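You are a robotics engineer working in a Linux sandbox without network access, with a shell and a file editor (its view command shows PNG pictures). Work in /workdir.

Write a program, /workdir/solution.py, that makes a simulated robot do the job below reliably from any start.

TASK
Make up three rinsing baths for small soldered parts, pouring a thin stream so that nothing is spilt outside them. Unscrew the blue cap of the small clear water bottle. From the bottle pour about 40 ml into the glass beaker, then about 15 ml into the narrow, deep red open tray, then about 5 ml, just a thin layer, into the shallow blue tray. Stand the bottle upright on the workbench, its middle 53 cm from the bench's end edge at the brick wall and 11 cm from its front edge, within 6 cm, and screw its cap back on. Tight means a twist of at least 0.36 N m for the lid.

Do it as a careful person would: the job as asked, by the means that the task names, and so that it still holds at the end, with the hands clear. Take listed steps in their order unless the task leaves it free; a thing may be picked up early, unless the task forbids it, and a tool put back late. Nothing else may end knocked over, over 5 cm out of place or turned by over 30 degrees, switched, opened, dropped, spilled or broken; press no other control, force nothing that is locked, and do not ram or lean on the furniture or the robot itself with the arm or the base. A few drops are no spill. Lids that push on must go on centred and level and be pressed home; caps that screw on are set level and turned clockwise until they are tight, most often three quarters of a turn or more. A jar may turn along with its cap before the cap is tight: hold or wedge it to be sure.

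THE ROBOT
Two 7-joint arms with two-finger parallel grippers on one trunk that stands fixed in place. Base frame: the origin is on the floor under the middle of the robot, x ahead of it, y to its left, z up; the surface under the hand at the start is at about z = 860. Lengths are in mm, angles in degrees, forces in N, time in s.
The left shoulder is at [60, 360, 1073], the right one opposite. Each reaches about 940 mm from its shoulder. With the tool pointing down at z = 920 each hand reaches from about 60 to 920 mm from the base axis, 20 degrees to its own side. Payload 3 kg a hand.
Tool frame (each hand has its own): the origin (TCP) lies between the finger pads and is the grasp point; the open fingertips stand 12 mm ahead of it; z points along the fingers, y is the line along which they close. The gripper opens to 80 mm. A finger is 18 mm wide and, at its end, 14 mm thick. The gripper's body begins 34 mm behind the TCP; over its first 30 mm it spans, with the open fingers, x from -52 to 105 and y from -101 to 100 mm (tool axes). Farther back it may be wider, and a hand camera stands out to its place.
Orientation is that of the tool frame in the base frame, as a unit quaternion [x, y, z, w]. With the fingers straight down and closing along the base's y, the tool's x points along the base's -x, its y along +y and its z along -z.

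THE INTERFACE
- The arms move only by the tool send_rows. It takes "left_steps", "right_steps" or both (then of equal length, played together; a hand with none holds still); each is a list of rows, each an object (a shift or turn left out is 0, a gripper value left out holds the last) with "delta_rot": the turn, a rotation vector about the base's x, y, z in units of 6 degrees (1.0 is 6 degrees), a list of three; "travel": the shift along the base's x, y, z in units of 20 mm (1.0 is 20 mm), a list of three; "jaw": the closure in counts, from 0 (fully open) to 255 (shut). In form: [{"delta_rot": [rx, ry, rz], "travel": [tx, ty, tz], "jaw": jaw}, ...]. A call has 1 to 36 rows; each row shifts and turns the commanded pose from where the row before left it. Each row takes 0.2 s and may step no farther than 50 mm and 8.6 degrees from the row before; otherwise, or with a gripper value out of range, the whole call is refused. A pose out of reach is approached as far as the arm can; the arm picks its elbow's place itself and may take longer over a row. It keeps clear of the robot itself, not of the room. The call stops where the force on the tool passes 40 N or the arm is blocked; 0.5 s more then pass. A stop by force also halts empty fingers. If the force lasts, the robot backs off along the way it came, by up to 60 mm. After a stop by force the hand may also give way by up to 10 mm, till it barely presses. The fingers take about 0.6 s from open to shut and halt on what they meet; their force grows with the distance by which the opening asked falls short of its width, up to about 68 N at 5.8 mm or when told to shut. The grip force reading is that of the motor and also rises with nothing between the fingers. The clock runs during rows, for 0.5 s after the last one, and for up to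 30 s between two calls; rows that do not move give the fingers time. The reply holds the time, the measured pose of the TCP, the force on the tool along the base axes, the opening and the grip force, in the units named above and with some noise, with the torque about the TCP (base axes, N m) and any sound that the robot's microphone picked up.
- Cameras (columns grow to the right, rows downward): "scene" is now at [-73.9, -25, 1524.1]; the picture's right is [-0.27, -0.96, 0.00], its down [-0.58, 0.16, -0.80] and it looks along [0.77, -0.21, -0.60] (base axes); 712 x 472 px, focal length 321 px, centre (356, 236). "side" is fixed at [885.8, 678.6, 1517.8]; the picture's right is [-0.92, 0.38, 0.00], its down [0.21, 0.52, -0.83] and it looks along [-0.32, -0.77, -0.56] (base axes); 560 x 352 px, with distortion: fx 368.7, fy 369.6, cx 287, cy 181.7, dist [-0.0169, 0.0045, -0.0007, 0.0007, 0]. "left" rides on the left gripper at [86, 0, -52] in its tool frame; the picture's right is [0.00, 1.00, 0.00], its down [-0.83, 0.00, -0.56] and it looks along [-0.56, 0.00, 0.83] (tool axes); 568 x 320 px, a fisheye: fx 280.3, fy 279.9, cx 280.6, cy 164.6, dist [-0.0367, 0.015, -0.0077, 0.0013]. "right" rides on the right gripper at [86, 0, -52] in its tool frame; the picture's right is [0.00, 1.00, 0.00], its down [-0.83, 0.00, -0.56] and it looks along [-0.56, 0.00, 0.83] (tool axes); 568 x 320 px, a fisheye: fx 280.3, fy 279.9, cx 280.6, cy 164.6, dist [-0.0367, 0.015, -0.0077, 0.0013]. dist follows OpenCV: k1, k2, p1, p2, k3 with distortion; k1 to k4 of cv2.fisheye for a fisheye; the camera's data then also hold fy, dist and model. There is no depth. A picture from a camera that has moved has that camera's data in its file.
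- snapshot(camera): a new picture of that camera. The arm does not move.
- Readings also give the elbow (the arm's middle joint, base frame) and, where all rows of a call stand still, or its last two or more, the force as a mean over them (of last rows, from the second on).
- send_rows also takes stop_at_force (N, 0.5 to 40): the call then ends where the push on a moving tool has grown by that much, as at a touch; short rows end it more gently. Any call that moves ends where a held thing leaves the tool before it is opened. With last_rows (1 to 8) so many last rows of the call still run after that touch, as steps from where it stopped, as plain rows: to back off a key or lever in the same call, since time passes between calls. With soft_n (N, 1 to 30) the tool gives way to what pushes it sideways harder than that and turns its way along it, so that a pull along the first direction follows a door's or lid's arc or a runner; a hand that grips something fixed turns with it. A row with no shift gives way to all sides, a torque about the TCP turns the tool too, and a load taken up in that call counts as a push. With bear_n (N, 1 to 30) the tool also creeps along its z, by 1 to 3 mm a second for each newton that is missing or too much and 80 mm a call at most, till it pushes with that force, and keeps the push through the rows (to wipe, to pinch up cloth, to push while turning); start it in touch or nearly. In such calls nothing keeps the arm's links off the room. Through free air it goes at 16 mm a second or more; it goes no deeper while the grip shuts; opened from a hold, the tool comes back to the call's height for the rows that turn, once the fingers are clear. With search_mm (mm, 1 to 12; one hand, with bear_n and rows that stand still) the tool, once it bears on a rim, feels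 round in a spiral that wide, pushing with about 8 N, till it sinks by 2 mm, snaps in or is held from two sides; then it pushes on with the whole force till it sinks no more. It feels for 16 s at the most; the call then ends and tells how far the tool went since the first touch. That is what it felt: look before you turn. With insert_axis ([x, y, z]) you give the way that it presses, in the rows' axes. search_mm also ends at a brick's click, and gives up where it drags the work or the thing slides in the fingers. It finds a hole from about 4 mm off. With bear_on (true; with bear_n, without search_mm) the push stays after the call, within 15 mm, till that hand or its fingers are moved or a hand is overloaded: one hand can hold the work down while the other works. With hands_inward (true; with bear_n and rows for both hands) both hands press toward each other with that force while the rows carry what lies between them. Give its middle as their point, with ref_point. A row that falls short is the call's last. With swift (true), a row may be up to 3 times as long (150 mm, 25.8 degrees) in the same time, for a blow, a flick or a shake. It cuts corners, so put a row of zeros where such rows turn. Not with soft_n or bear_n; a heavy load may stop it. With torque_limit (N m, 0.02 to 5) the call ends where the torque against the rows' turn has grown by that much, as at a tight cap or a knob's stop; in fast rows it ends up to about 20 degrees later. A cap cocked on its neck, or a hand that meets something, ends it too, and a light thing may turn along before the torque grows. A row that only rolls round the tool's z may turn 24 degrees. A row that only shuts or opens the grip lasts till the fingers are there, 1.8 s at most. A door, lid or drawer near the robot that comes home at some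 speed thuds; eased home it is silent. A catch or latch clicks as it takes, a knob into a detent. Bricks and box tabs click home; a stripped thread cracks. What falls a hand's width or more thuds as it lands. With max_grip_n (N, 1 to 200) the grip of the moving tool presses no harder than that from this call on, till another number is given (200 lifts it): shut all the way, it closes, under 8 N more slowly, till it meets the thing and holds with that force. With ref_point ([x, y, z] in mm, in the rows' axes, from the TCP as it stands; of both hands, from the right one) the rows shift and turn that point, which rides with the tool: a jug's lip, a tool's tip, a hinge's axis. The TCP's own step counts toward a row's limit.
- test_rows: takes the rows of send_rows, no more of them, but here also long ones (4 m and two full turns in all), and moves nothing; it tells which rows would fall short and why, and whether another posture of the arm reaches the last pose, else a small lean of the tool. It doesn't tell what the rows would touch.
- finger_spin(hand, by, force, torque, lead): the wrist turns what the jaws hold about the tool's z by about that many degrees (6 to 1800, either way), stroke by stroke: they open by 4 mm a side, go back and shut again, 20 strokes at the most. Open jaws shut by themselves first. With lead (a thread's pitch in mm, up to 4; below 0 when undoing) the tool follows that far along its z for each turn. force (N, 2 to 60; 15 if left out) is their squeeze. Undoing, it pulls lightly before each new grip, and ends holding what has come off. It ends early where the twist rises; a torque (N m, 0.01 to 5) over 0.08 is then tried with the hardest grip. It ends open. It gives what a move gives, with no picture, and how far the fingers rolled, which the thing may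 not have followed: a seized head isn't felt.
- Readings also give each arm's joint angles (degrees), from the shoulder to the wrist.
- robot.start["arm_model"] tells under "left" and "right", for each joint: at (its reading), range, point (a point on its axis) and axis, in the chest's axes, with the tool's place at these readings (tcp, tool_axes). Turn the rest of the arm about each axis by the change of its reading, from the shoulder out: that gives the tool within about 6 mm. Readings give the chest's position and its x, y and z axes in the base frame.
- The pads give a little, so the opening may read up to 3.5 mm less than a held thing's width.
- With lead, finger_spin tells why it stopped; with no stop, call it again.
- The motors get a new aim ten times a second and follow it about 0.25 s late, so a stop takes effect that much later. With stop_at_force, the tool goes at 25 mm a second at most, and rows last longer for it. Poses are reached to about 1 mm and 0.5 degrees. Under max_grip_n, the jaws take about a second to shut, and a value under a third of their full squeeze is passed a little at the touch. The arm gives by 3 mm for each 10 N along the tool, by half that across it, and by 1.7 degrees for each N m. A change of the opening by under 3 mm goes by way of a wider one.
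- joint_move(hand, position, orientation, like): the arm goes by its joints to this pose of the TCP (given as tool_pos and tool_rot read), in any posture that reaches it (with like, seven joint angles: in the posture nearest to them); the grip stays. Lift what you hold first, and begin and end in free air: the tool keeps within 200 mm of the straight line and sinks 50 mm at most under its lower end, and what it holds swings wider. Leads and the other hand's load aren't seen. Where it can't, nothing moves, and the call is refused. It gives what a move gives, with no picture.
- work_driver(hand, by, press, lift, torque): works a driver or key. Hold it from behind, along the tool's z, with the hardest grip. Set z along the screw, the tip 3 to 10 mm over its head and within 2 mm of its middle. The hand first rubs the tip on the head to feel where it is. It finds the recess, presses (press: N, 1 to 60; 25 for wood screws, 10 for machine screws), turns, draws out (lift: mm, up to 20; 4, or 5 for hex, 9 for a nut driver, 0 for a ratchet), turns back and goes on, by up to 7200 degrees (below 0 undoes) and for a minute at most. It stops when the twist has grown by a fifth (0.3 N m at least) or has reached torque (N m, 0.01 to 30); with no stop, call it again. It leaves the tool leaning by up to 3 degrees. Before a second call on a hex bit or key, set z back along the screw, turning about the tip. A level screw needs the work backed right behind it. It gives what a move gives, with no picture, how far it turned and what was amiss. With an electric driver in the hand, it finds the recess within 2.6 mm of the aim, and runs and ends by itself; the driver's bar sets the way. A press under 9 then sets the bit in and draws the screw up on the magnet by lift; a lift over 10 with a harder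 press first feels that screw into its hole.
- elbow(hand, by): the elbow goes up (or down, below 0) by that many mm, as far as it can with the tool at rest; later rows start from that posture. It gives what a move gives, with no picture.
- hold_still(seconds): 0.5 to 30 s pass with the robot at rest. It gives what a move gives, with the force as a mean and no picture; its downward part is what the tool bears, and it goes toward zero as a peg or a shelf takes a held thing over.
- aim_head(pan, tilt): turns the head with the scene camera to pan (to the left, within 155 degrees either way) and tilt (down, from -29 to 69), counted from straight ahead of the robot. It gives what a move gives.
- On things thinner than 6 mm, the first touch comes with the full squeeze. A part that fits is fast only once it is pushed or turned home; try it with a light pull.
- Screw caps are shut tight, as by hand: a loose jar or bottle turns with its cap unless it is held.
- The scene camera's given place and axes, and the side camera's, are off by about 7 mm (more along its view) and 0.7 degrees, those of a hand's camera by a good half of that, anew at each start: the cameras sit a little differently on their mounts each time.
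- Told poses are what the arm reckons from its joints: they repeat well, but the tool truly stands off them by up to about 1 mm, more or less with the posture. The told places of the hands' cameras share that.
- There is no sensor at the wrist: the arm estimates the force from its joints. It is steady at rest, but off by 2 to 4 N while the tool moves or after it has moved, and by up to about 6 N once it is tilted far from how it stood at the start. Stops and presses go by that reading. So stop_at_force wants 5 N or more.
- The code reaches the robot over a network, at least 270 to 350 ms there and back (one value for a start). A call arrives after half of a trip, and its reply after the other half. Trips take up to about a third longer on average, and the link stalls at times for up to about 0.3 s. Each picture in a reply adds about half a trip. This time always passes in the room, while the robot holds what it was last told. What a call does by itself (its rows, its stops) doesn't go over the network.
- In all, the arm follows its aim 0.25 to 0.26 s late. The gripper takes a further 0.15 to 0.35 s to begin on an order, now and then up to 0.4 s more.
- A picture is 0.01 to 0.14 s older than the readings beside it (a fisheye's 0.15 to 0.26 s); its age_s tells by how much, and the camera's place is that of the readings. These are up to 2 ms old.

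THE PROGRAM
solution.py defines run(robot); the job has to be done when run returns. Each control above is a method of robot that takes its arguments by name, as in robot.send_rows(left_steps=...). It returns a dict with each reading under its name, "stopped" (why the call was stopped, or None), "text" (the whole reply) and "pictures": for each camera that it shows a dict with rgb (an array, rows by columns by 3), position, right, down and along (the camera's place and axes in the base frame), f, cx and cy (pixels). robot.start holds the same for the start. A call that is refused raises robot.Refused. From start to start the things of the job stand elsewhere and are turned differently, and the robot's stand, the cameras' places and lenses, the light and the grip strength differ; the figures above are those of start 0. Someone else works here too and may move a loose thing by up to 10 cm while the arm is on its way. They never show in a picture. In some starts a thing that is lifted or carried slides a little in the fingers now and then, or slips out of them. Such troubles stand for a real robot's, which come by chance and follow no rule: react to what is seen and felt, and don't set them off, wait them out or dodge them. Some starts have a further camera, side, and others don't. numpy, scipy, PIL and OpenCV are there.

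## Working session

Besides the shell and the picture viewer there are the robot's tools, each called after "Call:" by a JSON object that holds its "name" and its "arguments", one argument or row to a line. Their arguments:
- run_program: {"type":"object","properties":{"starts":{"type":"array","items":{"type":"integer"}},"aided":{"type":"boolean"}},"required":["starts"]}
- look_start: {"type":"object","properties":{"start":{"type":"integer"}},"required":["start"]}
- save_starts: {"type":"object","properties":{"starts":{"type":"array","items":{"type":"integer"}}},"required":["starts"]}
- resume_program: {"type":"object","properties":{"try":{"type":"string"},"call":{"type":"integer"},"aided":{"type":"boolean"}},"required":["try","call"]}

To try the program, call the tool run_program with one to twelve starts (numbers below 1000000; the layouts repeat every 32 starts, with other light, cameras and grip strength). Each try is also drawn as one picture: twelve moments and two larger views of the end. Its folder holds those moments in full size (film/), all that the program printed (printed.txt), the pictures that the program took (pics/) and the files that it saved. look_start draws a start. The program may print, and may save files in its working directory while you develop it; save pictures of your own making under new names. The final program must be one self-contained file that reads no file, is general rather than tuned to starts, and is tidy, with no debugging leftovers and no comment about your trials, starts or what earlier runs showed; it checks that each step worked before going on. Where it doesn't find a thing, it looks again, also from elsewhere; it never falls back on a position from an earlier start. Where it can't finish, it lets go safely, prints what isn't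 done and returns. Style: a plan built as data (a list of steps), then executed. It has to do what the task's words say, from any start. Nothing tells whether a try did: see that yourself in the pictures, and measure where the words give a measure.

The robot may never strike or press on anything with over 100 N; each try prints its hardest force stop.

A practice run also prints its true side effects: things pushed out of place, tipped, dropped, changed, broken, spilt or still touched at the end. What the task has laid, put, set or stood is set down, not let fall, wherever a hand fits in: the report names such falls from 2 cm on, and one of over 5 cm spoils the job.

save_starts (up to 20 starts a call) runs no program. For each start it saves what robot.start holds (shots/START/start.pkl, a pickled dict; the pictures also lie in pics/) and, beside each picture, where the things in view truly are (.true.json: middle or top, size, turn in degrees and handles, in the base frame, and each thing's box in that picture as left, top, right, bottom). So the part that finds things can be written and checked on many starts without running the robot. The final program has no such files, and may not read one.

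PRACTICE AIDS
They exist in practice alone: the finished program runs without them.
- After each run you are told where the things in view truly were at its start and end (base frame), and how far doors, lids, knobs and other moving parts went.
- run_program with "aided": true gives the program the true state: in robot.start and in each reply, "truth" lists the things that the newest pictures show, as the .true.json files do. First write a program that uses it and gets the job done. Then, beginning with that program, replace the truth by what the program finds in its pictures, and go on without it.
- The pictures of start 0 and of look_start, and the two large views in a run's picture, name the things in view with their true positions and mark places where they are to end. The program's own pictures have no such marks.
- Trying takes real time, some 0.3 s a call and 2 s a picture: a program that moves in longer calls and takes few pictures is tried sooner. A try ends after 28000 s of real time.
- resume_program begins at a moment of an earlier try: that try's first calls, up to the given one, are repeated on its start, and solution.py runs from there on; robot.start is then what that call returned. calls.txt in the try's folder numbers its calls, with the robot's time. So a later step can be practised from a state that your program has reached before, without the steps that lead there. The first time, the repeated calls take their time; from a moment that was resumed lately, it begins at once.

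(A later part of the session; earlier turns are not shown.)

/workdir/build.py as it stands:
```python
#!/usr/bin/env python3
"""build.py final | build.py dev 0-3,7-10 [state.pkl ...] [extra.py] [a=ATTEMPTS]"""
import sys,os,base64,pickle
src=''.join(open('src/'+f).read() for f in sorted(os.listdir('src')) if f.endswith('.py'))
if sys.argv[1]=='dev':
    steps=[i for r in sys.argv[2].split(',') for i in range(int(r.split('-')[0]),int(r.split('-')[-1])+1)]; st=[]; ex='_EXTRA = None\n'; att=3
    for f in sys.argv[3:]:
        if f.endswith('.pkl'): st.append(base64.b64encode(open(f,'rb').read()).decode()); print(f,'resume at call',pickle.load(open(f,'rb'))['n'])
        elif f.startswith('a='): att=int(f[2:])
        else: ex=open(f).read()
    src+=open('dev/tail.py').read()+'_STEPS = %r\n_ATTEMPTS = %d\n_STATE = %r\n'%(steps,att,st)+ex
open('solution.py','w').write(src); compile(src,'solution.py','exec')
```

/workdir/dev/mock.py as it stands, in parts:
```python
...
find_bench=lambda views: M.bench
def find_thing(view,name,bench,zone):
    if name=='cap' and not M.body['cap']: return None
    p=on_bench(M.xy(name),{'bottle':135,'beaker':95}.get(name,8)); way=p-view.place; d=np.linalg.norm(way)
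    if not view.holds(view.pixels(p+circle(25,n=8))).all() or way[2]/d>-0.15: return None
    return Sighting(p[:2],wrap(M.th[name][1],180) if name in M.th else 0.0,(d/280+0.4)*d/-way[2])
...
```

```bash
cd /workdir && sed -i 's/^def find_thing(view,name,bench,zone):/def find_thing(view,name,bench,zone,known=None):/' dev/mock.py && python3 dev/mock.py 0-2 && for r in runs/033_* runs/034_* runs/035_*; do echo "$(basename $r): $(grep -E "find_level|regrip|  pour |max_grip_n': 50" $r/log.txt | sed -E "s/.*find_level \(np.float64\([0-9.]*\), np.float64\(([0-9.]*)\)\)/\1/; s/.*regrip.*/R/; s/.*pour [0-9.]*-([0-9.]*) .*/(-\1)/; s/.* ([lr]) 1 \{.*/\1/" | tr '\n' ' ')"; done
```

```text
0 192 calls 430s cpu 5 {'beaker': 39.7, 'red tray': 13.9, 'blue tray': 4.6} goal 21 screw 300   ['Done.']
1 210 calls 463s cpu 5 {'beaker': 40.1, 'red tray': 14.9, 'blue tray': 4.7} goal 19 screw 300   ['Done.']
2 199 calls 439s cpu 5 {'beaker': 39.3, 'red tray': 14.4, 'blue tray': 5.5} goal 34 screw 300   ['Done.']
033_start34: r r 149.2 (-24.3) 122.1 (-11.9) 109.4 l 112.9 (-10.8) 99.4 (-1.5) 98.4 l R 97.7 (-2.7) 94.6 (-1.6) 91.9 r 
033_start35: r r 150.8 (-24.3) 125.7 (-13.8) 111.9 l 109.4 (-10.8) 97.0 (-2.6) 95.1 (-4.1) 91.1 (-1.1) 90.3 r 
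033_start36: r r 148.3 (-24.3) 124.6 (-15.0) 108.3 l 110.0 (-10.8) 98.0 (-2.9) 95.7 (-4.1) 91.7 (-1.1) 90.9 r 
033_start38: r 148.5 (-24.3) 123.4 (-13.8) r R 107.1 l 108.0 (-10.8) 94.7 (-1.7) 93.1 (-4.1) 88.6 r 
034_start39: r 149.3 (-24.3) 121.1 r R 120.9 (-9.1) r R 111.2 (-2.1) 108.0 (-12.7) r R 93.8 (-2.7) 90.5 (-1.5) 89.4 r 
034_start40: r 148.6 (-24.3) 122.6 (-12.9) 107.2 (-13.3) 92.3 (-4.2) 87.4 r 
034_start41: r 148.1 (-24.3) 119.0 (-10.2) 108.8 l l R 113.6 (-10.8) 99.6 (-4.0) 95.7 (-1.2) 94.8 r 
034_start42: r 147.7 (-24.3) 120.1 (-11.5) 108.7 l 111.2 (-10.8) l R 98.0 (-1.3) 97.0 (-3.7) 91.9 r r 
034_start43: r r 150.4 (-24.3) 128.5 (-16.7) 111.9 l 110.9 (-10.8) 99.7 (-3.4) 97.5 (-1.5) 96.3 (-4.1) 92.6 (-1.3) 91.7 r 
034_start45: r r 151.4 (-24.3) 127.1 (-14.5) 112.9 l 111.7 (-10.8) 101.4 (-4.2) 97.1 (-4.1) 93.2 (-1.1) 91.9 r 
034_start46: r r 150.6 (-24.3) 126.3 (-14.5) 111.9 l 110.7 (-10.8) 99.8 (-3.7) 96.5 (-4.1) 93.7 (-2.0) 92.1 r 
034_start47: r r 150.6 (-24.3) 127.1 r R 126.7 (-12.9) 115.0 (-4.7) 109.5 l 105.5 (-10.8) 93.5 (-2.9) 91.1 (-4.1) 86.7 r 
035_start49: r r r 149.4 (-24.3) 123.5 (-13.1) 110.6 (-13.3) 96.7 (-1.1) 95.8 (-4.1) 92.3 (-1.5) 91.2 r 
035_start52: r r 150.9 (-24.3) 125.2 (-13.2) 112.8 (-2.0) 110.6 l 107.9 (-10.8) 96.4 (-3.3) l R 93.0 (-2.7) 90.6 (-2.1) 87.9 r r 
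035_start53: r r r r R r R 154.6 (-24.3) 132.6 (-16.6) 117.0 (-2.4) 115.3 l l R 109.8 (-10.8) 97.2 (-2.4) 95.5 (-4.1) 91.5 l R 92.6 (-0.5) 92.9 (-1.1) 92.8 (-1.1) 92.0 r 
035_start54: r 150.7 (-24.3) 127.4 (-15.4) 114.2 (-3.5) 110.3 l 108.7 (-10.8) 98.4 (-4.2) 93.8 (-4.1) 89.7 (-1.0) l R 89.3 r 
035_start56: r 148.6 (-24.3) 121.8 (-12.2) 107.4 l 108.4 (-10.8) 95.2 (-1.8) 92.8 (-4.1) l R 88.7 (-0.5) 89.2 (-1.1) 87.1 r 
035_start58: r 151.6 (-24.3) 128.9 (-15.9) 113.6 (-2.0) 110.0 (-13.3) 97.8 (-2.8) 94.7 (-4.2) 91.5 (-1.7) 89.2 r 
035_start59: r r 149.4 (-24.3) 123.7 (-13.2) 109.6 l 109.4 (-10.8) 98.1 (-3.4) 95.0 (-4.1) 90.6 r 
035_start60: r 149.3 (-24.3) 124.0 (-13.6) 108.5 l 107.9 (-10.8) 97.0 (-3.7) 94.0 l R l 93.0 (-0.9) 92.3 (-3.6) 87.5 r 
035_start61: r 148.6 (-24.3) 119.5 (-10.2) 109.1 (-13.3) 96.0 (-1.9) 94.1 (-4.2) 91.6 (-2.2) 89.9 (-0.7) 89.2 r 
035_start62: r r 150.7 (-24.3) 127.6 (-15.6) 111.4 (-13.3) 97.0 (-4.2) 92.8 (-0.8) 92.7 r 
035_start65: 
```

```bash
cd /workdir && awk 'length>110{print FILENAME": "FNR}' src/*.py; python3 build.py dev 0-10 a=5
```

```text
(no output)
```

Call:
{"name": "run_program", "arguments": {
  "starts": [65,66,67,68,69,70,71,72,73,74,75,76]
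}}

```text
start 65: the program ran to its end; ended at 471 s after 209 calls; force stops 0; side effects: none; picture: runs/036_start65/film.png
truly, at the start (base frame, mm): water bottle middle [752.0, -8.0, 934.0], turned -142.0 degrees; lab beaker middle [765.0, -139.0, 907.0], turned 60.0 degrees; small red tray middle [839.0, 395.0, 870.0], turned -115.0 degrees; blue load tray middle [754.0, 121.0, 864.0], turned 80.0 degrees; workbench right end top [830.0, -170.0, 860.0], turned -90.0 degrees; lid middle [752.0, -8.0, 1003.0], turned -142.0 degrees; vice jaw middle [594.0, -370.0, 930.0], slid to 0.0 (shut 0.0, open 80.0); vice screw bar middle [520.0, -370.0, 906.0], turned to 0.0 degrees (shut 0.0, open 200.0); parts scale tare button middle [929.0, -265.0, 879.0], slid to -0.0 (shut 0.0, open 2.0)
truly, at the end (base frame, mm): water bottle middle [731.0, 33.0, 934.0], turned -143.0 degrees; lab beaker middle [765.0, -139.0, 907.0], turned 60.0 degrees; small red tray middle [839.0, 395.0, 870.0], turned -115.0 degrees; blue load tray middle [754.0, 121.0, 864.0], turned 80.0 degrees; workbench right end top [830.0, -170.0, 860.0], turned -90.0 degrees; vice screw bar middle [520.0, -370.0, 906.0], turned to 0.0 degrees (shut 0.0, open 200.0); vice jaw middle [594.0, -370.0, 930.0], slid to 0.0 (shut 0.0, open 80.0)
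truly, parts that move: vice jaw slides from 0 (shut) to 80 (open) mm: 0 at the start, 0 to 0 on the way, 0 at the end; vice screw bar turns from 0 (shut) to 200 (open) degrees: 0 at the start, 0 to 0 on the way, 0 at the end; parts scale tare button slides from 0 (shut) to 2 (open) mm: -0 at the start, -0 to -0 on the way, -0 at the end; crane boom turns from 0 (shut) to 360 (open) degrees: -0 at the start, -0 to -0 on the way, -0 at the end; test button slides from 0 (shut) to 3 (open) mm: -0 at the start, -0 to -0 on the way, -0 at the end; crane hook turns from -100 (shut) to 100 (open) degrees: -0 at the start, -0 to -0 on the way, -0 at the end; hook down button slides from 0 (shut) to 3 (open) mm: -0 at the start, -0 to -0 on the way, -0 at the end; hook up button slides from 0 (shut) to 3 (open) mm: -0 at the start, -0 to -0 on the way, -0 at the end
54|109   gauge 150.2 shift [-0.02, 0.02, 0.06]
62|133   pour 150.2-24.3 ready 0.0/3.5
65|137   gauge 123.4 shift [-0.05, -0.01, 0.13]
73|159   pour 123.4-12.3 ready 2.6/1.6
76|164   gauge 114.4 shift [-0.08, -0.02, 0.16]
84|184   pour 114.4-4.3 ready -0.3/1.3
88|190   gauge 109.7 shift [-0.1, -0.04, 0.19]
40.5 ml are in the beaker.
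113|238   gauge 109.7 shift [-0.01, 0.01, -0.13]
122|266   pour 109.7-10.8 ready 0.0/3.5
125|271   gauge 99.0 shift [-0.05, -0.0, -0.59]
133|296   pour 99.0-3.9 ready -0.2/1.6
136|301   gauge 93.3 shift [-0.1, 0.06, 0.16]
16.3 ml are in the red tray.
144|321   pour 93.3-4.1 ready 2.4/1.4
147|326   gauge 90.2 shift [-0.1, 0.07, 0.13]
155|346   pour 90.2-1.7 ready 1.2/1.3
158|350   gauge 88.8 shift [-0.11, 0.06, 0.05]
4.5 ml are in the blue tray.
Done.
0:0/0s 1:9/15s 2:26/47s 3:41/84s 4:50/102s 5:88/190s 6:136/301s 7:158/350s 8:178/389s 9:189/416s 10:203/458s end 209/471s real 2146s

start 66: the program ran to its end; ended at 403 s after 184 calls; force stops 0; side effects: none; picture: runs/036_start66/film.png
truly, at the start (base frame, mm): water bottle middle [755.0, -125.0, 934.0], turned -86.0 degrees; lab beaker middle [767.0, -256.0, 907.0], turned -63.0 degrees; small red tray middle [781.0, 270.0, 870.0], turned -71.0 degrees; blue load tray middle [824.0, 60.0, 864.0], turned 52.0 degrees; workbench right end top [830.0, -220.0, 860.0], turned -90.0 degrees; vice jaw middle [595.0, -420.0, 930.0], slid to 0.0 (shut 0.0, open 80.0); vice screw bar middle [520.0, -420.0, 906.0], turned to 0.0 degrees (shut 0.0, open 200.0); lid middle [755.0, -125.0, 1003.0], turned -86.0 degrees
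truly, at the end (base frame, mm): water bottle middle [717.0, 0.0, 934.0], turned -78.0 degrees; lab beaker middle [767.0, -256.0, 907.0], turned -63.0 degrees; small red tray middle [781.0, 270.0, 870.0], turned -71.0 degrees; blue load tray middle [824.0, 60.0, 864.0], turned 52.0 degrees; workbench right end top [830.0, -220.0, 860.0], turned -90.0 degrees; vice screw bar middle [520.0, -420.0, 906.0], turned to 0.0 degrees (shut 0.0, open 200.0); vice jaw middle [595.0, -420.0, 930.0], slid to 0.0 (shut 0.0, open 80.0)
truly, parts that move: vice jaw slides from 0 (shut) to 80 (open) mm: 0 at the start, 0 to 0 on the way, 0 at the end; vice screw bar turns from 0 (shut) to 200 (open) degrees: 0 at the start, 0 to 0 on the way, 0 at the end; crane boom turns from 0 (shut) to 360 (open) degrees: -0 at the start, -0 to -0 on the way, -0 at the end; parts scale tare button slides from 0 (shut) to 2 (open) mm: -0 at the start, -0 to -0 on the way, -0 at the end; test button slides from 0 (shut) to 3 (open) mm: -0 at the start, -0 to -0 on the way, -0 at the end; hook down button slides from 0 (shut) to 3 (open) mm: -0 at the start, -0 to -0 on the way, -0 at the end; hook up button slides from 0 (shut) to 3 (open) mm: -0 at the start, -0 to -0 on the way, -0 at the end; swing right button slides from 0 (shut) to 3 (open) mm: -0 at the start, -0 to -0 on the way, -0 at the end
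51|104   gauge 150.6 shift [0.03, 0.22, -0.16]
59|127   pour 150.6-24.3 ready 0.0/3.5
62|132   gauge 125.0 shift [0.03, 0.27, -0.36]
70|154   pour 125.0-13.3 ready 1.4/1.6
73|159   gauge 109.5 shift [-0.03, 0.31, -0.25]
41.1 ml are in the beaker.
98|203   gauge 109.5 shift [-0.02, 0.01, -0.19]
106|224   pour 109.5-10.8 ready 0.0/3.5
109|229   gauge 99.9 shift [-0.3, 0.06, -0.33]
117|249   pour 99.9-4.8 ready -1.7/1.6
121|255   gauge 95.1 shift [-0.29, 0.08, -0.4]
14.3 ml are in the red tray.
129|278   pour 95.1-4.1 ready -1.7/1.4
132|283   gauge 89.5 shift [-0.09, -0.03, -0.07]
5.6 ml are in the blue tray.
Done.
0:0/0s 1:9/16s 2:26/48s 3:41/83s 4:47/98s 5:73/159s 6:121/255s 7:132/283s 8:153/322s 9:164/345s 10:178/390s end 184/402s real 1862s

start 67: the program ran to its end; ended at 510 s after 228 calls; force stops 0; side effects: none; picture: runs/036_start67/film.png
truly, at the start (base frame, mm): water bottle middle [693.0, 36.0, 934.0], turned -134.0 degrees; lab beaker middle [808.0, -391.0, 907.0], turned 124.0 degrees; small red tray middle [661.0, 302.0, 870.0], turned -177.0 degrees; blue load tray middle [801.0, 58.0, 864.0], turned 53.0 degrees; workbench right end top [780.0, -170.0, 860.0], turned -90.0 degrees; lid middle [693.0, 36.0, 1003.0], turned -134.0 degrees; vice jaw middle [545.0, -370.0, 930.0], slid to 0.0 (shut 0.0, open 80.0); vice screw bar middle [470.0, -370.0, 906.0], turned to 0.0 degrees (shut 0.0, open 200.0)
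truly, at the end (base frame, mm): water bottle middle [699.0, 27.0, 934.0], turned -136.0 degrees; lab beaker middle [808.0, -391.0, 907.0], turned 124.0 degrees; small red tray middle [661.0, 302.0, 870.0], turned -177.0 degrees; blue load tray middle [801.0, 58.0, 864.0], turned 53.0 degrees; workbench right end top [780.0, -170.0, 860.0], turned -90.0 degrees; vice jaw middle [545.0, -370.0, 930.0], slid to 0.0 (shut 0.0, open 80.0); vice screw bar middle [470.0, -370.0, 906.0], turned to 0.0 degrees (shut 0.0, open 200.0)
truly, parts that move: vice jaw slides from 0 (shut) to 80 (open) mm: 0 at the start, 0 to 0 on the way, 0 at the end; vice screw bar turns from 0 (shut) to 200 (open) degrees: 0 at the start, 0 to 0 on the way, 0 at the end; crane boom turns from 0 (shut) to 360 (open) degrees: -0 at the start, -0 to -0 on the way, -0 at the end; parts scale tare button slides from 0 (shut) to 2 (open) mm: -0 at the start, -0 to -0 on the way, -0 at the end; test button slides from 0 (shut) to 3 (open) mm: -0 at the start, -0 to -0 on the way, -0 at the end; hook down button slides from 0 (shut) to 3 (open) mm: -0 at the start, -0 to -0 on the way, -0 at the end; hook up button slides from 0 (shut) to 3 (open) mm: -0 at the start, -0 to -0 on the way, -0 at the end; swing right button slides from 0 (shut) to 3 (open) mm: -0 at the start, -0 to -0 on the way, -0 at the end
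45|97   gauge 149.7 shift [-0.07, 0.1, 0.32]
53|121   pour 149.7-24.3 ready 0.0/3.5
56|126   gauge 126.9 shift [-0.05, 0.11, 0.37]
64|148   pour 126.9-15.8 ready -1.5/1.6
67|153   gauge 108.3 shift [-0.06, 0.1, 0.53]
41.4 ml are in the beaker.
91|197   gauge 108.3 shift [-0.05, -0.06, 0.25]
99|220   pour 108.3-10.8 ready 0.0/3.5
102|226   gauge 94.8 shift [-0.07, -0.18, 0.01]
110|247   pour 94.8-1.5 ready 4.0/1.6
113|252   gauge 93.8 shift [0.09, -0.39, 0.32]
14.5 ml are in the red tray.
121|273   pour 93.8-4.1 ready 3.1/1.5
124|277   gauge 89.8 shift [0.09, -0.38, 0.28]
132|297   pour 89.8-1.0 ready 3.0/1.4
135|302   gauge 88.7 shift [0.1, -0.4, 0.28]
5.1 ml are in the blue tray.
Could not set the cap on the bottle: the cap does not go over the neck.
Done.
0:0/0s 1:9/16s 2:20/39s 3:35/76s 4:41/90s 5:67/153s 6:113/252s 7:135/302s 8:155/340s 7:185/405s 8:196/423s 9:208/453s 10:222/496s end 228/509s real 2217s

start 68: the program ran to its end; ended at 429 s after 196 calls; force stops 0; side effects: none; picture: runs/036_start68/film.png
truly, at the start (base frame, mm): water bottle middle [727.0, 132.0, 934.0], turned 63.0 degrees; lab beaker middle [857.0, -310.0, 907.0], turned 11.0 degrees; small red tray middle [804.0, 416.0, 870.0], turned -50.0 degrees; blue load tray middle [855.0, 28.0, 864.0], turned -94.0 degrees; workbench right end top [830.0, -120.0, 860.0], turned -90.0 degrees; lid middle [727.0, 132.0, 1003.0], turned 63.0 degrees; vice jaw middle [595.0, -320.0, 930.0], slid to 0.0 (shut 0.0, open 80.0); vice screw bar middle [520.0, -320.0, 906.0], turned to 0.0 degrees (shut 0.0, open 200.0)
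truly, at the end (base frame, mm): water bottle middle [751.0, 82.0, 934.0], turned 56.0 degrees; lab beaker middle [857.0, -310.0, 907.0], turned 11.0 degrees; small red tray middle [804.0, 416.0, 870.0], turned -50.0 degrees; blue load tray middle [855.0, 28.0, 864.0], turned -94.0 degrees; workbench right end top [830.0, -120.0, 860.0], turned -90.0 degrees; vice screw bar middle [520.0, -320.0, 906.0], turned to 0.0 degrees (shut 0.0, open 200.0); vice jaw middle [595.0, -320.0, 930.0], slid to 0.0 (shut 0.0, open 80.0)
truly, parts that move: vice jaw slides from 0 (shut) to 80 (open) mm: 0 at the start, 0 to 0 on the way, 0 at the end; vice screw bar turns from 0 (shut) to 200 (open) degrees: 0 at the start, 0 to 0 on the way, 0 at the end; crane boom turns from 0 (shut) to 360 (open) degrees: -0 at the start, -0 to -0 on the way, -0 at the end; parts scale tare button slides from 0 (shut) to 2 (open) mm: -0 at the start, -0 to -0 on the way, -0 at the end; test button slides from 0 (shut) to 3 (open) mm: -0 at the start, -0 to -0 on the way, -0 at the end; hook down button slides from 0 (shut) to 3 (open) mm: -0 at the start, -0 to -0 on the way, -0 at the end; hook up button slides from 0 (shut) to 3 (open) mm: -0 at the start, -0 to -0 on the way, -0 at the end; swing right button slides from 0 (shut) to 3 (open) mm: -0 at the start, -0 to -0 on the way, -0 at the end
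47|100   gauge 148.3 shift [-0.04, -0.1, 0.21]
55|124   pour 148.3-24.3 ready 0.0/3.5
58|129   gauge 120.3 shift [-0.01, -0.09, 0.18]
66|150   pour 120.3-11.2 ready 3.9/1.6
70|156   gauge 110.8 shift [-0.04, -0.01, -0.15]
79|177   pour 110.8-2.5 ready 2.4/1.3
83|184   gauge 108.4 shift [-0.04, -0.01, -0.08]
39.9 ml are in the beaker.
109|230   gauge 108.4 shift [-0.03, 0.03, 0.14]
118|253   pour 108.4-10.8 ready 0.0/3.5
121|258   gauge 95.9 shift [-0.12, 0.08, 0.11]
129|278   pour 95.9-2.5 ready 2.6/1.6
132|283   gauge 94.4 shift [-0.18, 0.13, -0.25]
14.1 ml are in the red tray.
140|306   pour 94.4-4.1 ready 0.9/1.5
143|310   gauge 89.2 shift [-0.24, 0.21, -0.16]
5.2 ml are in the blue tray.
Done.
0:0/0s 1:9/16s 2:19/38s 3:34/75s 4:43/93s 5:83/184s 6:132/283s 7:143/310s 8:163/348s 9:176/374s 10:190/416s end 196/429s real 1870s

start 69: the program ran to its end; ended at 661 s after 320 calls; force stops 0; side effects: none; picture: runs/036_start69/film.png
truly, at the start (base frame, mm): water bottle middle [638.0, -187.0, 934.0], turned 164.0 degrees; lab beaker middle [662.0, -454.0, 907.0], turned -135.0 degrees; small red tray middle [739.0, 176.0, 870.0], turned -44.0 degrees; blue load tray middle [737.0, -77.0, 864.0], turned -55.0 degrees; workbench right end top [730.0, -220.0, 860.0], turned -90.0 degrees; lid middle [638.0, -187.0, 1003.0], turned 164.0 degrees; vice jaw middle [495.0, -420.0, 930.0], slid to 0.0 (shut 0.0, open 80.0); vice screw bar middle [420.0, -420.0, 906.0], turned to 0.0 degrees (shut 0.0, open 200.0)
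truly, at the end (base frame, mm): water bottle middle [652.0, -21.0, 934.0], turned 165.0 degrees; lab beaker middle [662.0, -454.0, 907.0], turned -135.0 degrees; small red tray middle [739.0, 176.0, 870.0], turned -44.0 degrees; blue load tray middle [737.0, -77.0, 864.0], turned -55.0 degrees; workbench right end top [730.0, -220.0, 860.0], turned -90.0 degrees; vice jaw middle [495.0, -420.0, 930.0], slid to 0.0 (shut 0.0, open 80.0); vice screw bar middle [420.0, -420.0, 906.0], turned to 0.0 degrees (shut 0.0, open 200.0)
truly, parts that move: vice jaw slides from 0 (shut) to 80 (open) mm: 0 at the start, 0 to 0 on the way, 0 at the end; vice screw bar turns from 0 (shut) to 200 (open) degrees: 0 at the start, 0 to 0 on the way, 0 at the end; crane boom turns from 0 (shut) to 360 (open) degrees: -0 at the start, -0 to -0 on the way, -0 at the end; parts scale tare button slides from 0 (shut) to 2 (open) mm: -0 at the start, -0 to -0 on the way, -0 at the end; test button slides from 0 (shut) to 3 (open) mm: -0 at the start, -0 to -0 on the way, -0 at the end; crane hook turns from -100 (shut) to 100 (open) degrees: -0 at the start, -0 to -0 on the way, -0 at the end; hoist line slides from -44 (shut) to 69 (open) mm: 0 at the start, 0 to 0 on the way, 0 at the end; hoist line slides from -15 (shut) to 24 (open) mm: 0 at the start, 0 to 0 on the way, 0 at the end
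54|110   gauge 148.8 shift [-0.04, 0.02, 0.28]
87|168   regrip ()
109|201   regrip ()
113|208   gauge 148.8 shift [-0.03, 0.02, -0.11]
131|250   pour 148.8-24.3 ready 0.0/3.5
134|256   gauge 124.9 shift [-0.06, -0.1, 0.22]
163|306   regrip ()
167|312   gauge 124.9 shift [-0.03, -0.05, -0.09]
177|338   pour 124.9-12.6 ready 0.0/3.5
180|345   gauge 111.5 shift [0.01, -0.05, -0.06]
190|369   pour 111.5-2.7 ready 1.2/1.6
193|376   gauge 108.2 shift [0.05, -0.09, 0.14]
40.6 ml are in the beaker.
201|401   pour 108.2-13.2 ready 2.2/1.5
204|406   gauge 95.2 shift [0.04, -0.16, 0.3]
212|429   pour 95.2-2.0 ready 2.1/1.3
215|433   gauge 92.9 shift [0.05, -0.21, 0.25]
15.4 ml are in the red tray.
223|455   pour 92.9-4.1 ready 2.6/1.4
226|459   gauge 88.7 shift [0.02, -0.23, 0.38]
234|479   pour 88.7-0.9 ready 2.6/1.3
238|486   gauge 87.9 shift [-0.04, -0.29, 0.57]
5.0 ml are in the blue tray.
Could not set the cap on the bottle: the cap has slid in the fingers.
Done.
0:0/0s 1:10/18s 2:26/49s 3:41/86s 4:50/103s 5:193/376s 6:215/433s 7:238/486s 8:256/513s 7:278/560s 8:288/576s 9:300/605s 10:314/648s end 320/660s real 2649s

start 70: the program ran to its end; ended at 665 s after 303 calls; force stops 0; side effects: none; picture: runs/036_start70/film.png
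truly, at the start (base frame, mm): water bottle middle [748.0, -1.0, 934.0], turned 144.0 degrees; lab beaker middle [777.0, -210.0, 907.0], turned 21.0 degrees; small red tray middle [764.0, 340.0, 870.0], turned -106.0 degrees; blue load tray middle [855.0, -8.0, 864.0], turned -58.0 degrees; workbench right end top [830.0, -170.0, 860.0], turned -90.0 degrees; vice jaw middle [594.0, -370.0, 930.0], slid to 0.0 (shut 0.0, open 80.0); vice screw bar middle [520.0, -370.0, 906.0], turned to 0.0 degrees (shut 0.0, open 200.0); lid middle [748.0, -1.0, 1003.0], turned 144.0 degrees
truly, at the end (base frame, mm): water bottle middle [725.0, 27.0, 934.0], turned 151.0 degrees; lab beaker middle [777.0, -210.0, 907.0], turned 21.0 degrees; small red tray middle [764.0, 340.0, 870.0], turned -106.0 degrees; blue load tray middle [855.0, -8.0, 864.0], turned -58.0 degrees; workbench right end top [830.0, -170.0, 860.0], turned -90.0 degrees; vice screw bar middle [520.0, -370.0, 906.0], turned to 0.0 degrees (shut 0.0, open 200.0); vice jaw middle [594.0, -370.0, 930.0], slid to 0.0 (shut 0.0, open 80.0)
truly, parts that move: vice jaw slides from 0 (shut) to 80 (open) mm: 0 at the start, 0 to 0 on the way, 0 at the end; vice screw bar turns from 0 (shut) to 200 (open) degrees: 0 at the start, 0 to 0 on the way, 0 at the end; crane boom turns from 0 (shut) to 360 (open) degrees: -0 at the start, -0 to -0 on the way, -0 at the end; parts scale tare button slides from 0 (shut) to 2 (open) mm: -0 at the start, -0 to -0 on the way, -0 at the end; test button slides from 0 (shut) to 3 (open) mm: -0 at the start, -0 to -0 on the way, -0 at the end; hook down button slides from 0 (shut) to 3 (open) mm: -0 at the start, -0 to -0 on the way, -0 at the end; hook up button slides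 from 0 (shut) to 3 (open) mm: -0 at the start, -0 to -0 on the way, -0 at the end; swing right button slides from 0 (shut) to 3 (open) mm: -0 at the start, -0 to -0 on the way, -0 at the end
Could not take hold of the bottle: the right arm was stopped on its way: stopped in row 6 (right hand): the held thing left the tool; the commanded pose is now the measured one.
35|75   search ('bottle',)
81|171   gauge 149.5 shift [-0.01, 0.07, -0.11]
89|195   pour 149.5-24.3 ready 0.0/3.5
92|199   gauge 123.7 shift [-0.03, 0.09, -0.02]
118|242   regrip ()
122|249   gauge 123.7 shift [-0.14, -0.2, 0.78]
130|271   pour 123.7-11.0 ready 0.0/3.5
134|277   gauge 111.1 shift [0.3, -0.47, 1.3]
38.4 ml are in the beaker.
159|325   gauge 111.1 shift [-0.03, -0.07, -0.37]
168|354   pour 111.1-10.8 ready 0.0/3.5
171|359   gauge 98.0 shift [-0.06, -0.3, -0.12]
181|387   pour 98.0-1.9 ready 3.3/1.6
184|392   gauge 94.9 shift [-0.08, -0.26, 0.29]
16.2 ml are in the red tray.
194|419   pour 94.9-4.1 ready 5.5/1.5
197|424   gauge 92.3 shift [-0.04, -0.24, 0.32]
207|450   pour 92.3-2.1 ready 3.6/1.4
210|454   gauge 90.7 shift [-0.01, -0.27, 0.37]
220|480   pour 90.7-0.9 ready 2.8/1.4
224|487   gauge 89.1 shift [0.11, -0.31, 0.53]
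5.7 ml are in the blue tray.
Could not set the cap on the bottle: the left arm was stopped on its way: stopped in row 7 (left hand): the held thing left the tool; the commanded pose is now the measured one.
271|582   search ('cap',)
Done.
0:0/0s 1:9/16s 1:26/52s 2:52/107s 3:67/143s 4:76/162s 5:134/277s 6:184/392s 7:224/487s 8:244/525s 7:259/560s 8:269/578s 9:283/611s 10:297/652s end 303/664s real 2597s

start 71: the program ran to its end; ended at 487 s after 238 calls; force stops 0; side effects: none; picture: runs/036_start71/film.png
truly, at the start (base frame, mm): water bottle middle [674.0, -77.0, 934.0], turned 164.0 degrees; lab beaker middle [736.0, -354.0, 907.0], turned -12.0 degrees; small red tray middle [744.0, 152.0, 870.0], turned -136.0 degrees; blue load tray middle [736.0, 58.0, 864.0], turned -6.0 degrees; workbench right end top [780.0, -220.0, 860.0], turned -90.0 degrees; lid middle [674.0, -77.0, 1003.0], turned 164.0 degrees; vice jaw middle [544.0, -420.0, 930.0], slid to 0.0 (shut 0.0, open 80.0); vice screw bar middle [470.0, -420.0, 906.0], turned to 0.0 degrees (shut 0.0, open 200.0)
truly, at the end (base frame, mm): water bottle middle [697.0, -23.0, 934.0], turned 160.0 degrees; lab beaker middle [736.0, -354.0, 907.0], turned -12.0 degrees; small red tray middle [744.0, 152.0, 870.0], turned -136.0 degrees; blue load tray middle [736.0, 58.0, 864.0], turned -6.0 degrees; workbench right end top [780.0, -220.0, 860.0], turned -90.0 degrees; vice jaw middle [544.0, -420.0, 930.0], slid to 0.0 (shut 0.0, open 80.0); vice screw bar middle [470.0, -420.0, 906.0], turned to 0.0 degrees (shut 0.0, open 200.0)
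truly, parts that move: vice jaw slides from 0 (shut) to 80 (open) mm: 0 at the start, 0 to 0 on the way, 0 at the end; vice screw bar turns from 0 (shut) to 200 (open) degrees: 0 at the start, 0 to 0 on the way, 0 at the end; crane boom turns from 0 (shut) to 360 (open) degrees: -0 at the start, -0 to -0 on the way, -0 at the end; parts scale tare button slides from 0 (shut) to 2 (open) mm: -0 at the start, -0 to -0 on the way, -0 at the end; test button slides from 0 (shut) to 3 (open) mm: -0 at the start, -0 to -0 on the way, -0 at the end; hook down button slides from 0 (shut) to 3 (open) mm: -0 at the start, -0 to -0 on the way, -0 at the end; hoist line slides from -44 (shut) to 69 (open) mm: 0 at the start, 0 to 0 on the way, 0 at the end; crane hook turns from -100 (shut) to 100 (open) degrees: -0 at the start, -0 to -0 on the way, -0 at the end
Could not pour 40 ml into the beaker: the bottle is not between the fingers.
65|133   gauge 150.0 shift [0.14, 0.01, 0.06]
73|158   pour 150.0-24.3 ready 0.0/3.5
76|164   gauge 123.2 shift [0.12, 0.01, -0.08]
84|186   pour 123.2-12.2 ready 2.7/1.6
106|219   regrip ()
Could not pour 40 ml into the beaker: the right arm was stopped on its way: stopped in row 6 (right hand): the held thing left the tool; the commanded pose is now the measured one.
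147|288   regrip ()
151|294   gauge 110.6 shift [0.01, 0.0, -0.26]
39.3 ml are in the beaker.
159|317   pour 110.6-10.8 ready 0.0/3.5
162|322   gauge 98.0 shift [0.01, -0.02, -0.18]
170|343   pour 98.0-2.4 ready 2.7/1.6
173|347   gauge 96.0 shift [0.02, -0.04, -0.12]
14.7 ml are in the red tray.
181|368   pour 96.0-4.1 ready 2.1/1.5
185|375   gauge 91.2 shift [-0.02, -0.05, 0.05]
4.7 ml are in the blue tray.
Done.
0:0/0s 1:9/16s 2:19/38s 3:34/77s 4:44/94s 4:50/108s 4:113/235s 5:151/294s 6:173/347s 7:185/375s 8:204/403s 9:217/428s 10:231/472s end 238/487s real 2042s

start 72: the program ran to its end; ended at 410 s after 181 calls; force stops 0; side effects: none; picture: runs/036_start72/film.png
truly, at the start (base frame, mm): water bottle middle [665.0, -23.0, 934.0], turned -157.0 degrees; lab beaker middle [764.0, -397.0, 907.0], turned -169.0 degrees; small red tray middle [678.0, 187.0, 870.0], turned 104.0 degrees; blue load tray middle [753.0, -96.0, 864.0], turned 135.0 degrees; workbench right end top [730.0, -170.0, 860.0], turned -90.0 degrees; vice jaw middle [494.0, -370.0, 930.0], slid to 0.0 (shut 0.0, open 80.0); lid middle [665.0, -23.0, 1003.0], turned -157.0 degrees; vice screw bar middle [420.0, -370.0, 906.0], turned to 0.0 degrees (shut 0.0, open 200.0)
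truly, at the end (base frame, mm): water bottle middle [649.0, 38.0, 934.0], turned -155.0 degrees; lab beaker middle [764.0, -397.0, 907.0], turned -169.0 degrees; small red tray middle [678.0, 187.0, 870.0], turned 104.0 degrees; blue load tray middle [753.0, -96.0, 864.0], turned 135.0 degrees; workbench right end top [730.0, -170.0, 860.0], turned -90.0 degrees; vice jaw middle [494.0, -370.0, 930.0], slid to 0.0 (shut 0.0, open 80.0); vice screw bar middle [420.0, -370.0, 906.0], turned to 0.0 degrees (shut 0.0, open 200.0)
truly, parts that move: vice jaw slides from 0 (shut) to 80 (open) mm: 0 at the start, 0 to 0 on the way, 0 at the end; vice screw bar turns from 0 (shut) to 200 (open) degrees: 0 at the start, 0 to 0 on the way, 0 at the end; crane boom turns from 0 (shut) to 360 (open) degrees: -0 at the start, -0 to -0 on the way, -0 at the end; parts scale tare button slides from 0 (shut) to 2 (open) mm: -0 at the start, -0 to -0 on the way, -0 at the end; test button slides from 0 (shut) to 3 (open) mm: -0 at the start, -0 to -0 on the way, -0 at the end; crane hook turns from -100 (shut) to 100 (open) degrees: -0 at the start, -0 to -0 on the way, -0 at the end; hoist line slides from -44 (shut) to 69 (open) mm: 0 at the start, 0 to 0 on the way, 0 at the end; hoist line slides from -30 (shut) to 46 (open) mm: 0 at the start, 0 to 0 on the way, 0 at the end
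45|96   gauge 151.2 shift [-0.13, 0.08, 0.13]
59|131   pour 151.2-24.3 ready 0.0/3.5
62|136   gauge 127.3 shift [-0.15, 0.04, -0.03]
70|158   pour 127.3-14.8 ready -0.4/1.6
73|163   gauge 116.9 shift [-0.17, 0.01, -0.01]
81|184   pour 116.9-5.7 ready -3.9/1.3
84|189   gauge 109.5 shift [-0.18, 0.01, -0.01]
41.7 ml are in the beaker.
92|212   pour 109.5-13.3 ready -2.0/1.3
95|217   gauge 99.1 shift [-0.19, -0.03, 0.02]
103|238   pour 99.1-4.3 ready -4.0/1.3
106|243   gauge 95.3 shift [-0.21, -0.05, 0.18]
14.2 ml are in the red tray.
114|264   pour 95.3-4.2 ready -4.5/1.3
117|269   gauge 91.3 shift [-0.26, -0.09, 0.39]
125|290   pour 91.3-1.0 ready -4.7/1.3
129|296   gauge 91.0 shift [-0.32, -0.13, 0.3]
4.3 ml are in the blue tray.
Done.
0:0/0s 1:9/16s 2:19/37s 3:34/74s 4:41/90s 5:84/189s 6:106/243s 7:129/296s 8:147/323s 9:160/352s 10:174/395s end 181/409s real 1916s

start 73: the program ran to its end; ended at 489 s after 216 calls; force stops 0; side effects: none; picture: runs/036_start73/film.png
truly, at the start (base frame, mm): water bottle middle [683.0, 49.0, 934.0], turned -13.0 degrees; lab beaker middle [727.0, -330.0, 907.0], turned -82.0 degrees; small red tray middle [846.0, 322.0, 870.0], turned -144.0 degrees; blue load tray middle [764.0, 111.0, 864.0], turned 107.0 degrees; workbench right end top [730.0, -170.0, 860.0], turned -90.0 degrees; lid middle [683.0, 49.0, 1003.0], turned -13.0 degrees; vice jaw middle [495.0, -370.0, 930.0], slid to 0.0 (shut 0.0, open 80.0); parts scale tare button middle [829.0, -265.0, 879.0], slid to -0.0 (shut 0.0, open 2.0); vice screw bar middle [420.0, -370.0, 906.0], turned to 0.0 degrees (shut 0.0, open 200.0); test button middle [885.0, -72.0, 884.0], slid to -0.0 (shut 0.0, open 3.0); parts scale middle [915.0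, -210.0, 869.0], turned -90.0 degrees; cell tester middle [865.0, -45.0, 871.0], turned -90.0 degrees
truly, at the end (base frame, mm): water bottle middle [645.0, 28.0, 934.0], turned -5.0 degrees; lab beaker middle [727.0, -330.0, 907.0], turned -82.0 degrees; small red tray middle [846.0, 322.0, 870.0], turned -144.0 degrees; blue load tray middle [764.0, 111.0, 864.0], turned 107.0 degrees; workbench right end top [730.0, -170.0, 860.0], turned -90.0 degrees; vice jaw middle [495.0, -370.0, 930.0], slid to 0.0 (shut 0.0, open 80.0); vice screw bar middle [420.0, -370.0, 906.0], turned to 0.0 degrees (shut 0.0, open 200.0)
truly, parts that move: vice jaw slides from 0 (shut) to 80 (open) mm: 0 at the start, 0 to 0 on the way, 0 at the end; parts scale tare button slides from 0 (shut) to 2 (open) mm: -0 at the start, -0 to -0 on the way, -0 at the end; vice screw bar turns from 0 (shut) to 200 (open) degrees: 0 at the start, 0 to 0 on the way, 0 at the end; test button slides from 0 (shut) to 3 (open) mm: -0 at the start, -0 to -0 on the way, -0 at the end; crane hook turns from -100 (shut) to 100 (open) degrees: -0 at the start, -0 to -0 on the way, -0 at the end; crane boom turns from 0 (shut) to 360 (open) degrees: -0 at the start, -0 to -0 on the way, -0 at the end; hook down button slides from 0 (shut) to 3 (open) mm: -0 at the start, -0 to -0 on the way, -0 at the end; hoist line turns from -80 (shut) to 80 (open) degrees: -0 at the start, -0 to -0 on the way, -0 at the end
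46|100   gauge 149.4 shift [-0.1, -0.02, -0.02]
66|146   pour 149.4-24.3 ready 0.0/3.5
69|151   gauge 124.7 shift [-0.1, -0.01, 0.02]
77|174   pour 124.7-14.1 ready 0.5/1.6
80|179   gauge 112.0 shift [-0.09, -0.09, -0.22]
88|200   pour 112.0-2.6 ready -0.7/1.3
91|205   gauge 110.2 shift [-0.07, -0.09, -0.25]
39.3 ml are in the beaker.
117|253   gauge 110.2 shift [-0.03, -0.08, -0.56]
125|276   pour 110.2-10.8 ready 0.0/3.5
128|281   gauge 98.5 shift [-0.1, -0.07, -0.26]
136|305   pour 98.5-3.2 ready 1.3/1.6
140|312   gauge 95.1 shift [-0.19, -0.04, 0.08]
15.0 ml are in the red tray.
148|333   pour 95.1-4.1 ready 1.7/1.4
151|338   gauge 91.1 shift [-0.25, -0.07, 0.04]
159|357   pour 91.1-0.9 ready 1.6/1.3
162|362   gauge 90.0 shift [-0.31, -0.06, 0.27]
5.1 ml are in the blue tray.
Done.
0:0/0s 1:9/16s 2:20/41s 3:35/78s 4:42/93s 5:91/205s 6:140/312s 7:162/362s 8:182/400s 9:196/432s 10:210/475s end 216/488s real 2291s

start 74: the program ran to its end; ended at 530 s after 242 calls; force stops 0; side effects: none; picture: runs/036_start74/film.png
truly, at the start (base frame, mm): water bottle middle [752.0, -133.0, 934.0], turned 63.0 degrees; lab beaker middle [667.0, -291.0, 907.0], turned -121.0 degrees; small red tray middle [717.0, 224.0, 870.0], turned 179.0 degrees; blue load tray middle [823.0, -16.0, 864.0], turned 34.0 degrees; workbench right end top [780.0, -220.0, 860.0], turned -90.0 degrees; vice jaw middle [545.0, -420.0, 930.0], slid to 0.0 (shut 0.0, open 80.0); lid middle [752.0, -133.0, 1003.0], turned 63.0 degrees; vice screw bar middle [470.0, -420.0, 906.0], turned to 0.0 degrees (shut 0.0, open 200.0); parts scale tare button middle [879.0, -315.0, 879.0], slid to -0.0 (shut 0.0, open 2.0)
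truly, at the end (base frame, mm): water bottle middle [699.0, -13.0, 934.0], turned 72.0 degrees; lab beaker middle [667.0, -291.0, 907.0], turned -121.0 degrees; small red tray middle [717.0, 224.0, 870.0], turned 179.0 degrees; blue load tray middle [823.0, -16.0, 864.0], turned 34.0 degrees; workbench right end top [780.0, -220.0, 860.0], turned -90.0 degrees; vice jaw middle [545.0, -420.0, 930.0], slid to 0.0 (shut 0.0, open 80.0); vice screw bar middle [470.0, -420.0, 906.0], turned to 0.0 degrees (shut 0.0, open 200.0)
truly, parts that move: vice jaw slides from 0 (shut) to 80 (open) mm: 0 at the start, 0 to 0 on the way, 0 at the end; vice screw bar turns from 0 (shut) to 200 (open) degrees: 0 at the start, 0 to 0 on the way, 0 at the end; parts scale tare button slides from 0 (shut) to 2 (open) mm: -0 at the start, -0 to -0 on the way, -0 at the end; crane boom turns from 0 (shut) to 360 (open) degrees: -0 at the start, -0 to -0 on the way, -0 at the end; test button slides from 0 (shut) to 3 (open) mm: -0 at the start, -0 to -0 on the way, -0 at the end; hook down button slides from 0 (shut) to 3 (open) mm: -0 at the start, -0 to -0 on the way, -0 at the end; hook up button slides from 0 (shut) to 3 (open) mm: -0 at the start, -0 to -0 on the way, -0 at the end; speed dial turns from -60 (shut) to 60 (open) degrees: -0 at the start, -0 to -0 on the way, -0 at the end
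51|106   gauge 150.6 shift [-0.13, -0.02, 0.06]
59|130   pour 150.6-24.3 ready 0.0/3.5
62|135   gauge 128.0 shift [-0.05, -0.17, -0.21]
70|158   pour 128.0-16.1 ready -1.8/1.6
73|163   gauge 111.2 shift [-0.04, -0.17, -0.23]
39.3 ml are in the beaker.
98|210   gauge 111.2 shift [-0.03, 0.03, -0.27]
106|232   pour 111.2-10.8 ready 0.0/3.5
109|238   gauge 99.8 shift [0.3, -0.11, 0.03]
117|258   pour 99.8-3.4 ready 0.9/1.6
120|264   gauge 97.0 shift [0.38, -0.18, -0.15]
14.2 ml are in the red tray.
128|288   pour 97.0-4.1 ready 0.1/1.4
150|320   regrip ()
154|327   gauge 93.4 shift [-0.03, 0.02, -0.29]
162|349   pour 93.4-0.7 ready 0.0/3.5
166|356   gauge 93.4 shift [-0.13, 0.15, -0.19]
174|379   pour 93.4-1.1 ready -3.1/2.3
178|385   gauge 92.9 shift [-0.2, 0.21, -0.0]
186|408   pour 92.9-0.9 ready -5.0/1.8
189|412   gauge 92.3 shift [-0.22, 0.24, 0.1]
4.8 ml are in the blue tray.
Done.
0:0/0s 1:9/16s 2:25/47s 3:40/84s 4:47/99s 5:73/163s 6:120/264s 7:189/412s 8:209/448s 9:222/474s 10:236/517s end 242/529s real 2375s

start 75: the program ran to its end; ended at 764 s after 383 calls; force stops 0; side effects: none; picture: runs/036_start75/film.png
truly, at the start (base frame, mm): water bottle middle [692.0, -132.0, 934.0], turned 135.0 degrees; lab beaker middle [741.0, -235.0, 907.0], turned -146.0 degrees; small red tray middle [843.0, 352.0, 870.0], turned 165.0 degrees; blue load tray middle [869.0, 42.0, 864.0], turned 171.0 degrees; workbench right end top [780.0, -170.0, 860.0], turned -90.0 degrees; lid middle [692.0, -132.0, 1003.0], turned 135.0 degrees; vice jaw middle [544.0, -370.0, 930.0], slid to 0.0 (shut 0.0, open 80.0); vice screw bar middle [470.0, -370.0, 906.0], turned to 0.0 degrees (shut 0.0, open 200.0)
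truly, at the end (base frame, mm): water bottle middle [697.0, 36.0, 934.0], turned 174.0 degrees; lab beaker middle [741.0, -235.0, 907.0], turned -146.0 degrees; small red tray middle [843.0, 352.0, 870.0], turned 165.0 degrees; blue load tray middle [869.0, 42.0, 864.0], turned 171.0 degrees; workbench right end top [780.0, -170.0, 860.0], turned -90.0 degrees; vice jaw middle [544.0, -370.0, 930.0], slid to 0.0 (shut 0.0, open 80.0); vice screw bar middle [470.0, -370.0, 906.0], turned to 0.0 degrees (shut 0.0, open 200.0)
truly, parts that move: vice jaw slides from 0 (shut) to 80 (open) mm: 0 at the start, 0 to 0 on the way, 0 at the end; vice screw bar turns from 0 (shut) to 200 (open) degrees: 0 at the start, 0 to 0 on the way, 0 at the end; crane boom turns from 0 (shut) to 360 (open) degrees: -0 at the start, -0 to -0 on the way, -0 at the end; parts scale tare button slides from 0 (shut) to 2 (open) mm: -0 at the start, -0 to -0 on the way, -0 at the end; test button slides from 0 (shut) to 3 (open) mm: -0 at the start, -0 to -0 on the way, -0 at the end; hook down button slides from 0 (shut) to 3 (open) mm: -0 at the start, -0 to -0 on the way, -0 at the end; crane hook turns from -100 (shut) to 100 (open) degrees: -0 at the start, -0 to -0 on the way, -0 at the end; hoist line slides from -44 (shut) to 69 (open) mm: 0 at the start, 0 to 0 on the way, 0 at the end
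53|109   gauge 149.1 shift [-0.04, 0.01, 0.13]
61|133   pour 149.1-24.3 ready 0.0/3.5
64|137   gauge 123.5 shift [-0.09, -0.13, 0.22]
72|159   pour 123.5-13.3 ready 1.4/1.6
75|164   gauge 107.5 shift [-0.14, -0.16, 0.3]
41.6 ml are in the beaker.
100|212   gauge 107.5 shift [-0.03, -0.08, -0.28]
108|234   pour 107.5-10.8 ready 0.0/3.5
129|266   regrip ()
133|272   gauge 93.6 shift [-0.02, -0.02, -0.22]
141|292   pour 93.6-0.9 ready 0.0/3.5
144|297   gauge 93.5 shift [-0.14, 0.01, -0.29]
154|321   pour 93.5-1.0 ready -3.8/2.2
157|326   gauge 91.6 shift [-0.1, 0.04, -0.21]
15.9 ml are in the red tray.
186|375   regrip ()
191|384   gauge 91.6 shift [-0.03, -0.04, -0.07]
201|410   pour 91.6-2.7 ready 0.0/3.5
224|446   regrip ()
246|481   regrip ()
250|487   gauge 88.7 shift [-0.02, -0.06, -0.3]
278|537   regrip ()
300|572   regrip ()
304|578   gauge 88.7 shift [-0.03, -0.03, -0.12]
314|604   pour 88.7-1.1 ready 0.0/3.5
318|611   gauge 88.2 shift [-0.01, 0.0, -0.04]
328|637   pour 88.2-1.3 ready -2.3/2.1
332|643   gauge 86.6 shift [0.01, 0.04, 0.01]
5.0 ml are in the blue tray.
Done.
0:0/0s 1:9/16s 2:25/48s 3:40/84s 4:49/102s 5:75/164s 6:157/326s 7:332/643s 8:353/683s 9:363/705s 10:377/750s end 383/763s real 2868s

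start 76: the program ran to its end; ended at 663 s after 337 calls; force stops 0; side effects: none; picture: runs/036_start76/film.png
truly, at the start (base frame, mm): water bottle middle [819.0, 68.0, 934.0], turned -127.0 degrees; lab beaker middle [779.0, -183.0, 907.0], turned 21.0 degrees; small red tray middle [793.0, 290.0, 870.0], turned 8.0 degrees; blue load tray middle [855.0, -68.0, 864.0], turned -94.0 degrees; workbench right end top [830.0, -170.0, 860.0], turned -90.0 degrees; vice jaw middle [595.0, -370.0, 930.0], slid to 0.0 (shut 0.0, open 80.0); vice screw bar middle [520.0, -370.0, 906.0], turned to 0.0 degrees (shut 0.0, open 200.0); lid middle [819.0, 68.0, 1003.0], turned -127.0 degrees
truly, at the end (base frame, mm): water bottle middle [741.0, 46.0, 934.0], turned -132.0 degrees; lab beaker middle [779.0, -183.0, 907.0], turned 21.0 degrees; small red tray middle [793.0, 290.0, 870.0], turned 8.0 degrees; blue load tray middle [855.0, -68.0, 864.0], turned -94.0 degrees; workbench right end top [830.0, -170.0, 860.0], turned -90.0 degrees; vice screw bar middle [520.0, -370.0, 906.0], turned to 0.0 degrees (shut 0.0, open 200.0); vice jaw middle [595.0, -370.0, 930.0], slid to 0.0 (shut 0.0, open 80.0)
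truly, parts that move: vice jaw slides from 0 (shut) to 80 (open) mm: 0 at the start, 0 to 0 on the way, 0 at the end; vice screw bar turns from 0 (shut) to 200 (open) degrees: 0 at the start, 0 to 0 on the way, 0 at the end; crane boom turns from 0 (shut) to 360 (open) degrees: -0 at the start, -0 to -0 on the way, -0 at the end; parts scale tare button slides from 0 (shut) to 2 (open) mm: -0 at the start, -0 to -0 on the way, -0 at the end; test button slides from 0 (shut) to 3 (open) mm: -0 at the start, -0 to -0 on the way, -0 at the end; hook down button slides from 0 (shut) to 3 (open) mm: -0 at the start, -0 to -0 on the way, -0 at the end; hook up button slides from 0 (shut) to 3 (open) mm: -0 at the start, -0 to -0 on the way, -0 at the end; speed dial turns from -60 (shut) to 60 (open) degrees: -0 at the start, -0 to -0 on the way, -0 at the end
72|136   regrip ()
76|143   gauge 150.3 shift [-0.02, 0.02, 0.2]
84|167   pour 150.3-24.3 ready 0.0/3.5
87|171   gauge 126.3 shift [-0.05, -0.03, 0.16]
95|193   pour 126.3-14.7 ready -0.3/1.6
98|198   gauge 110.0 shift [-0.1, -0.11, 0.46]
40.3 ml are in the beaker.
123|243   gauge 110.0 shift [-0.01, 0.02, -0.17]
149|287   regrip ()
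154|295   gauge 110.0 shift [-0.01, 0.05, -0.32]
180|338   regrip ()
184|344   gauge 110.0 shift [-0.04, -0.04, 0.09]
192|366   pour 110.0-10.8 ready 0.0/3.5
213|398   regrip ()
217|404   gauge 99.5 shift [-0.02, -0.01, -0.15]
225|424   pour 99.5-2.9 ready 0.0/3.5
228|430   gauge 97.0 shift [0.04, -0.04, -0.16]
236|450   pour 97.0-2.0 ready -1.3/1.8
257|481   regrip ()
261|487   gauge 94.1 shift [-0.01, 0.06, -0.41]
15.9 ml are in the red tray.
269|511   pour 94.1-2.7 ready 0.0/3.5
272|515   gauge 91.6 shift [0.05, 0.13, -0.21]
280|538   pour 91.6-2.1 ready -0.7/1.8
284|544   gauge 89.6 shift [0.11, 0.2, -0.09]
4.5 ml are in the blue tray.
Done.
0:0/0s 1:9/15s 2:26/48s 3:41/84s 4:50/101s 5:98/198s 6:261/487s 7:284/544s 8:304/581s 9:317/606s 10:331/649s end 337/662s real 2618s
```

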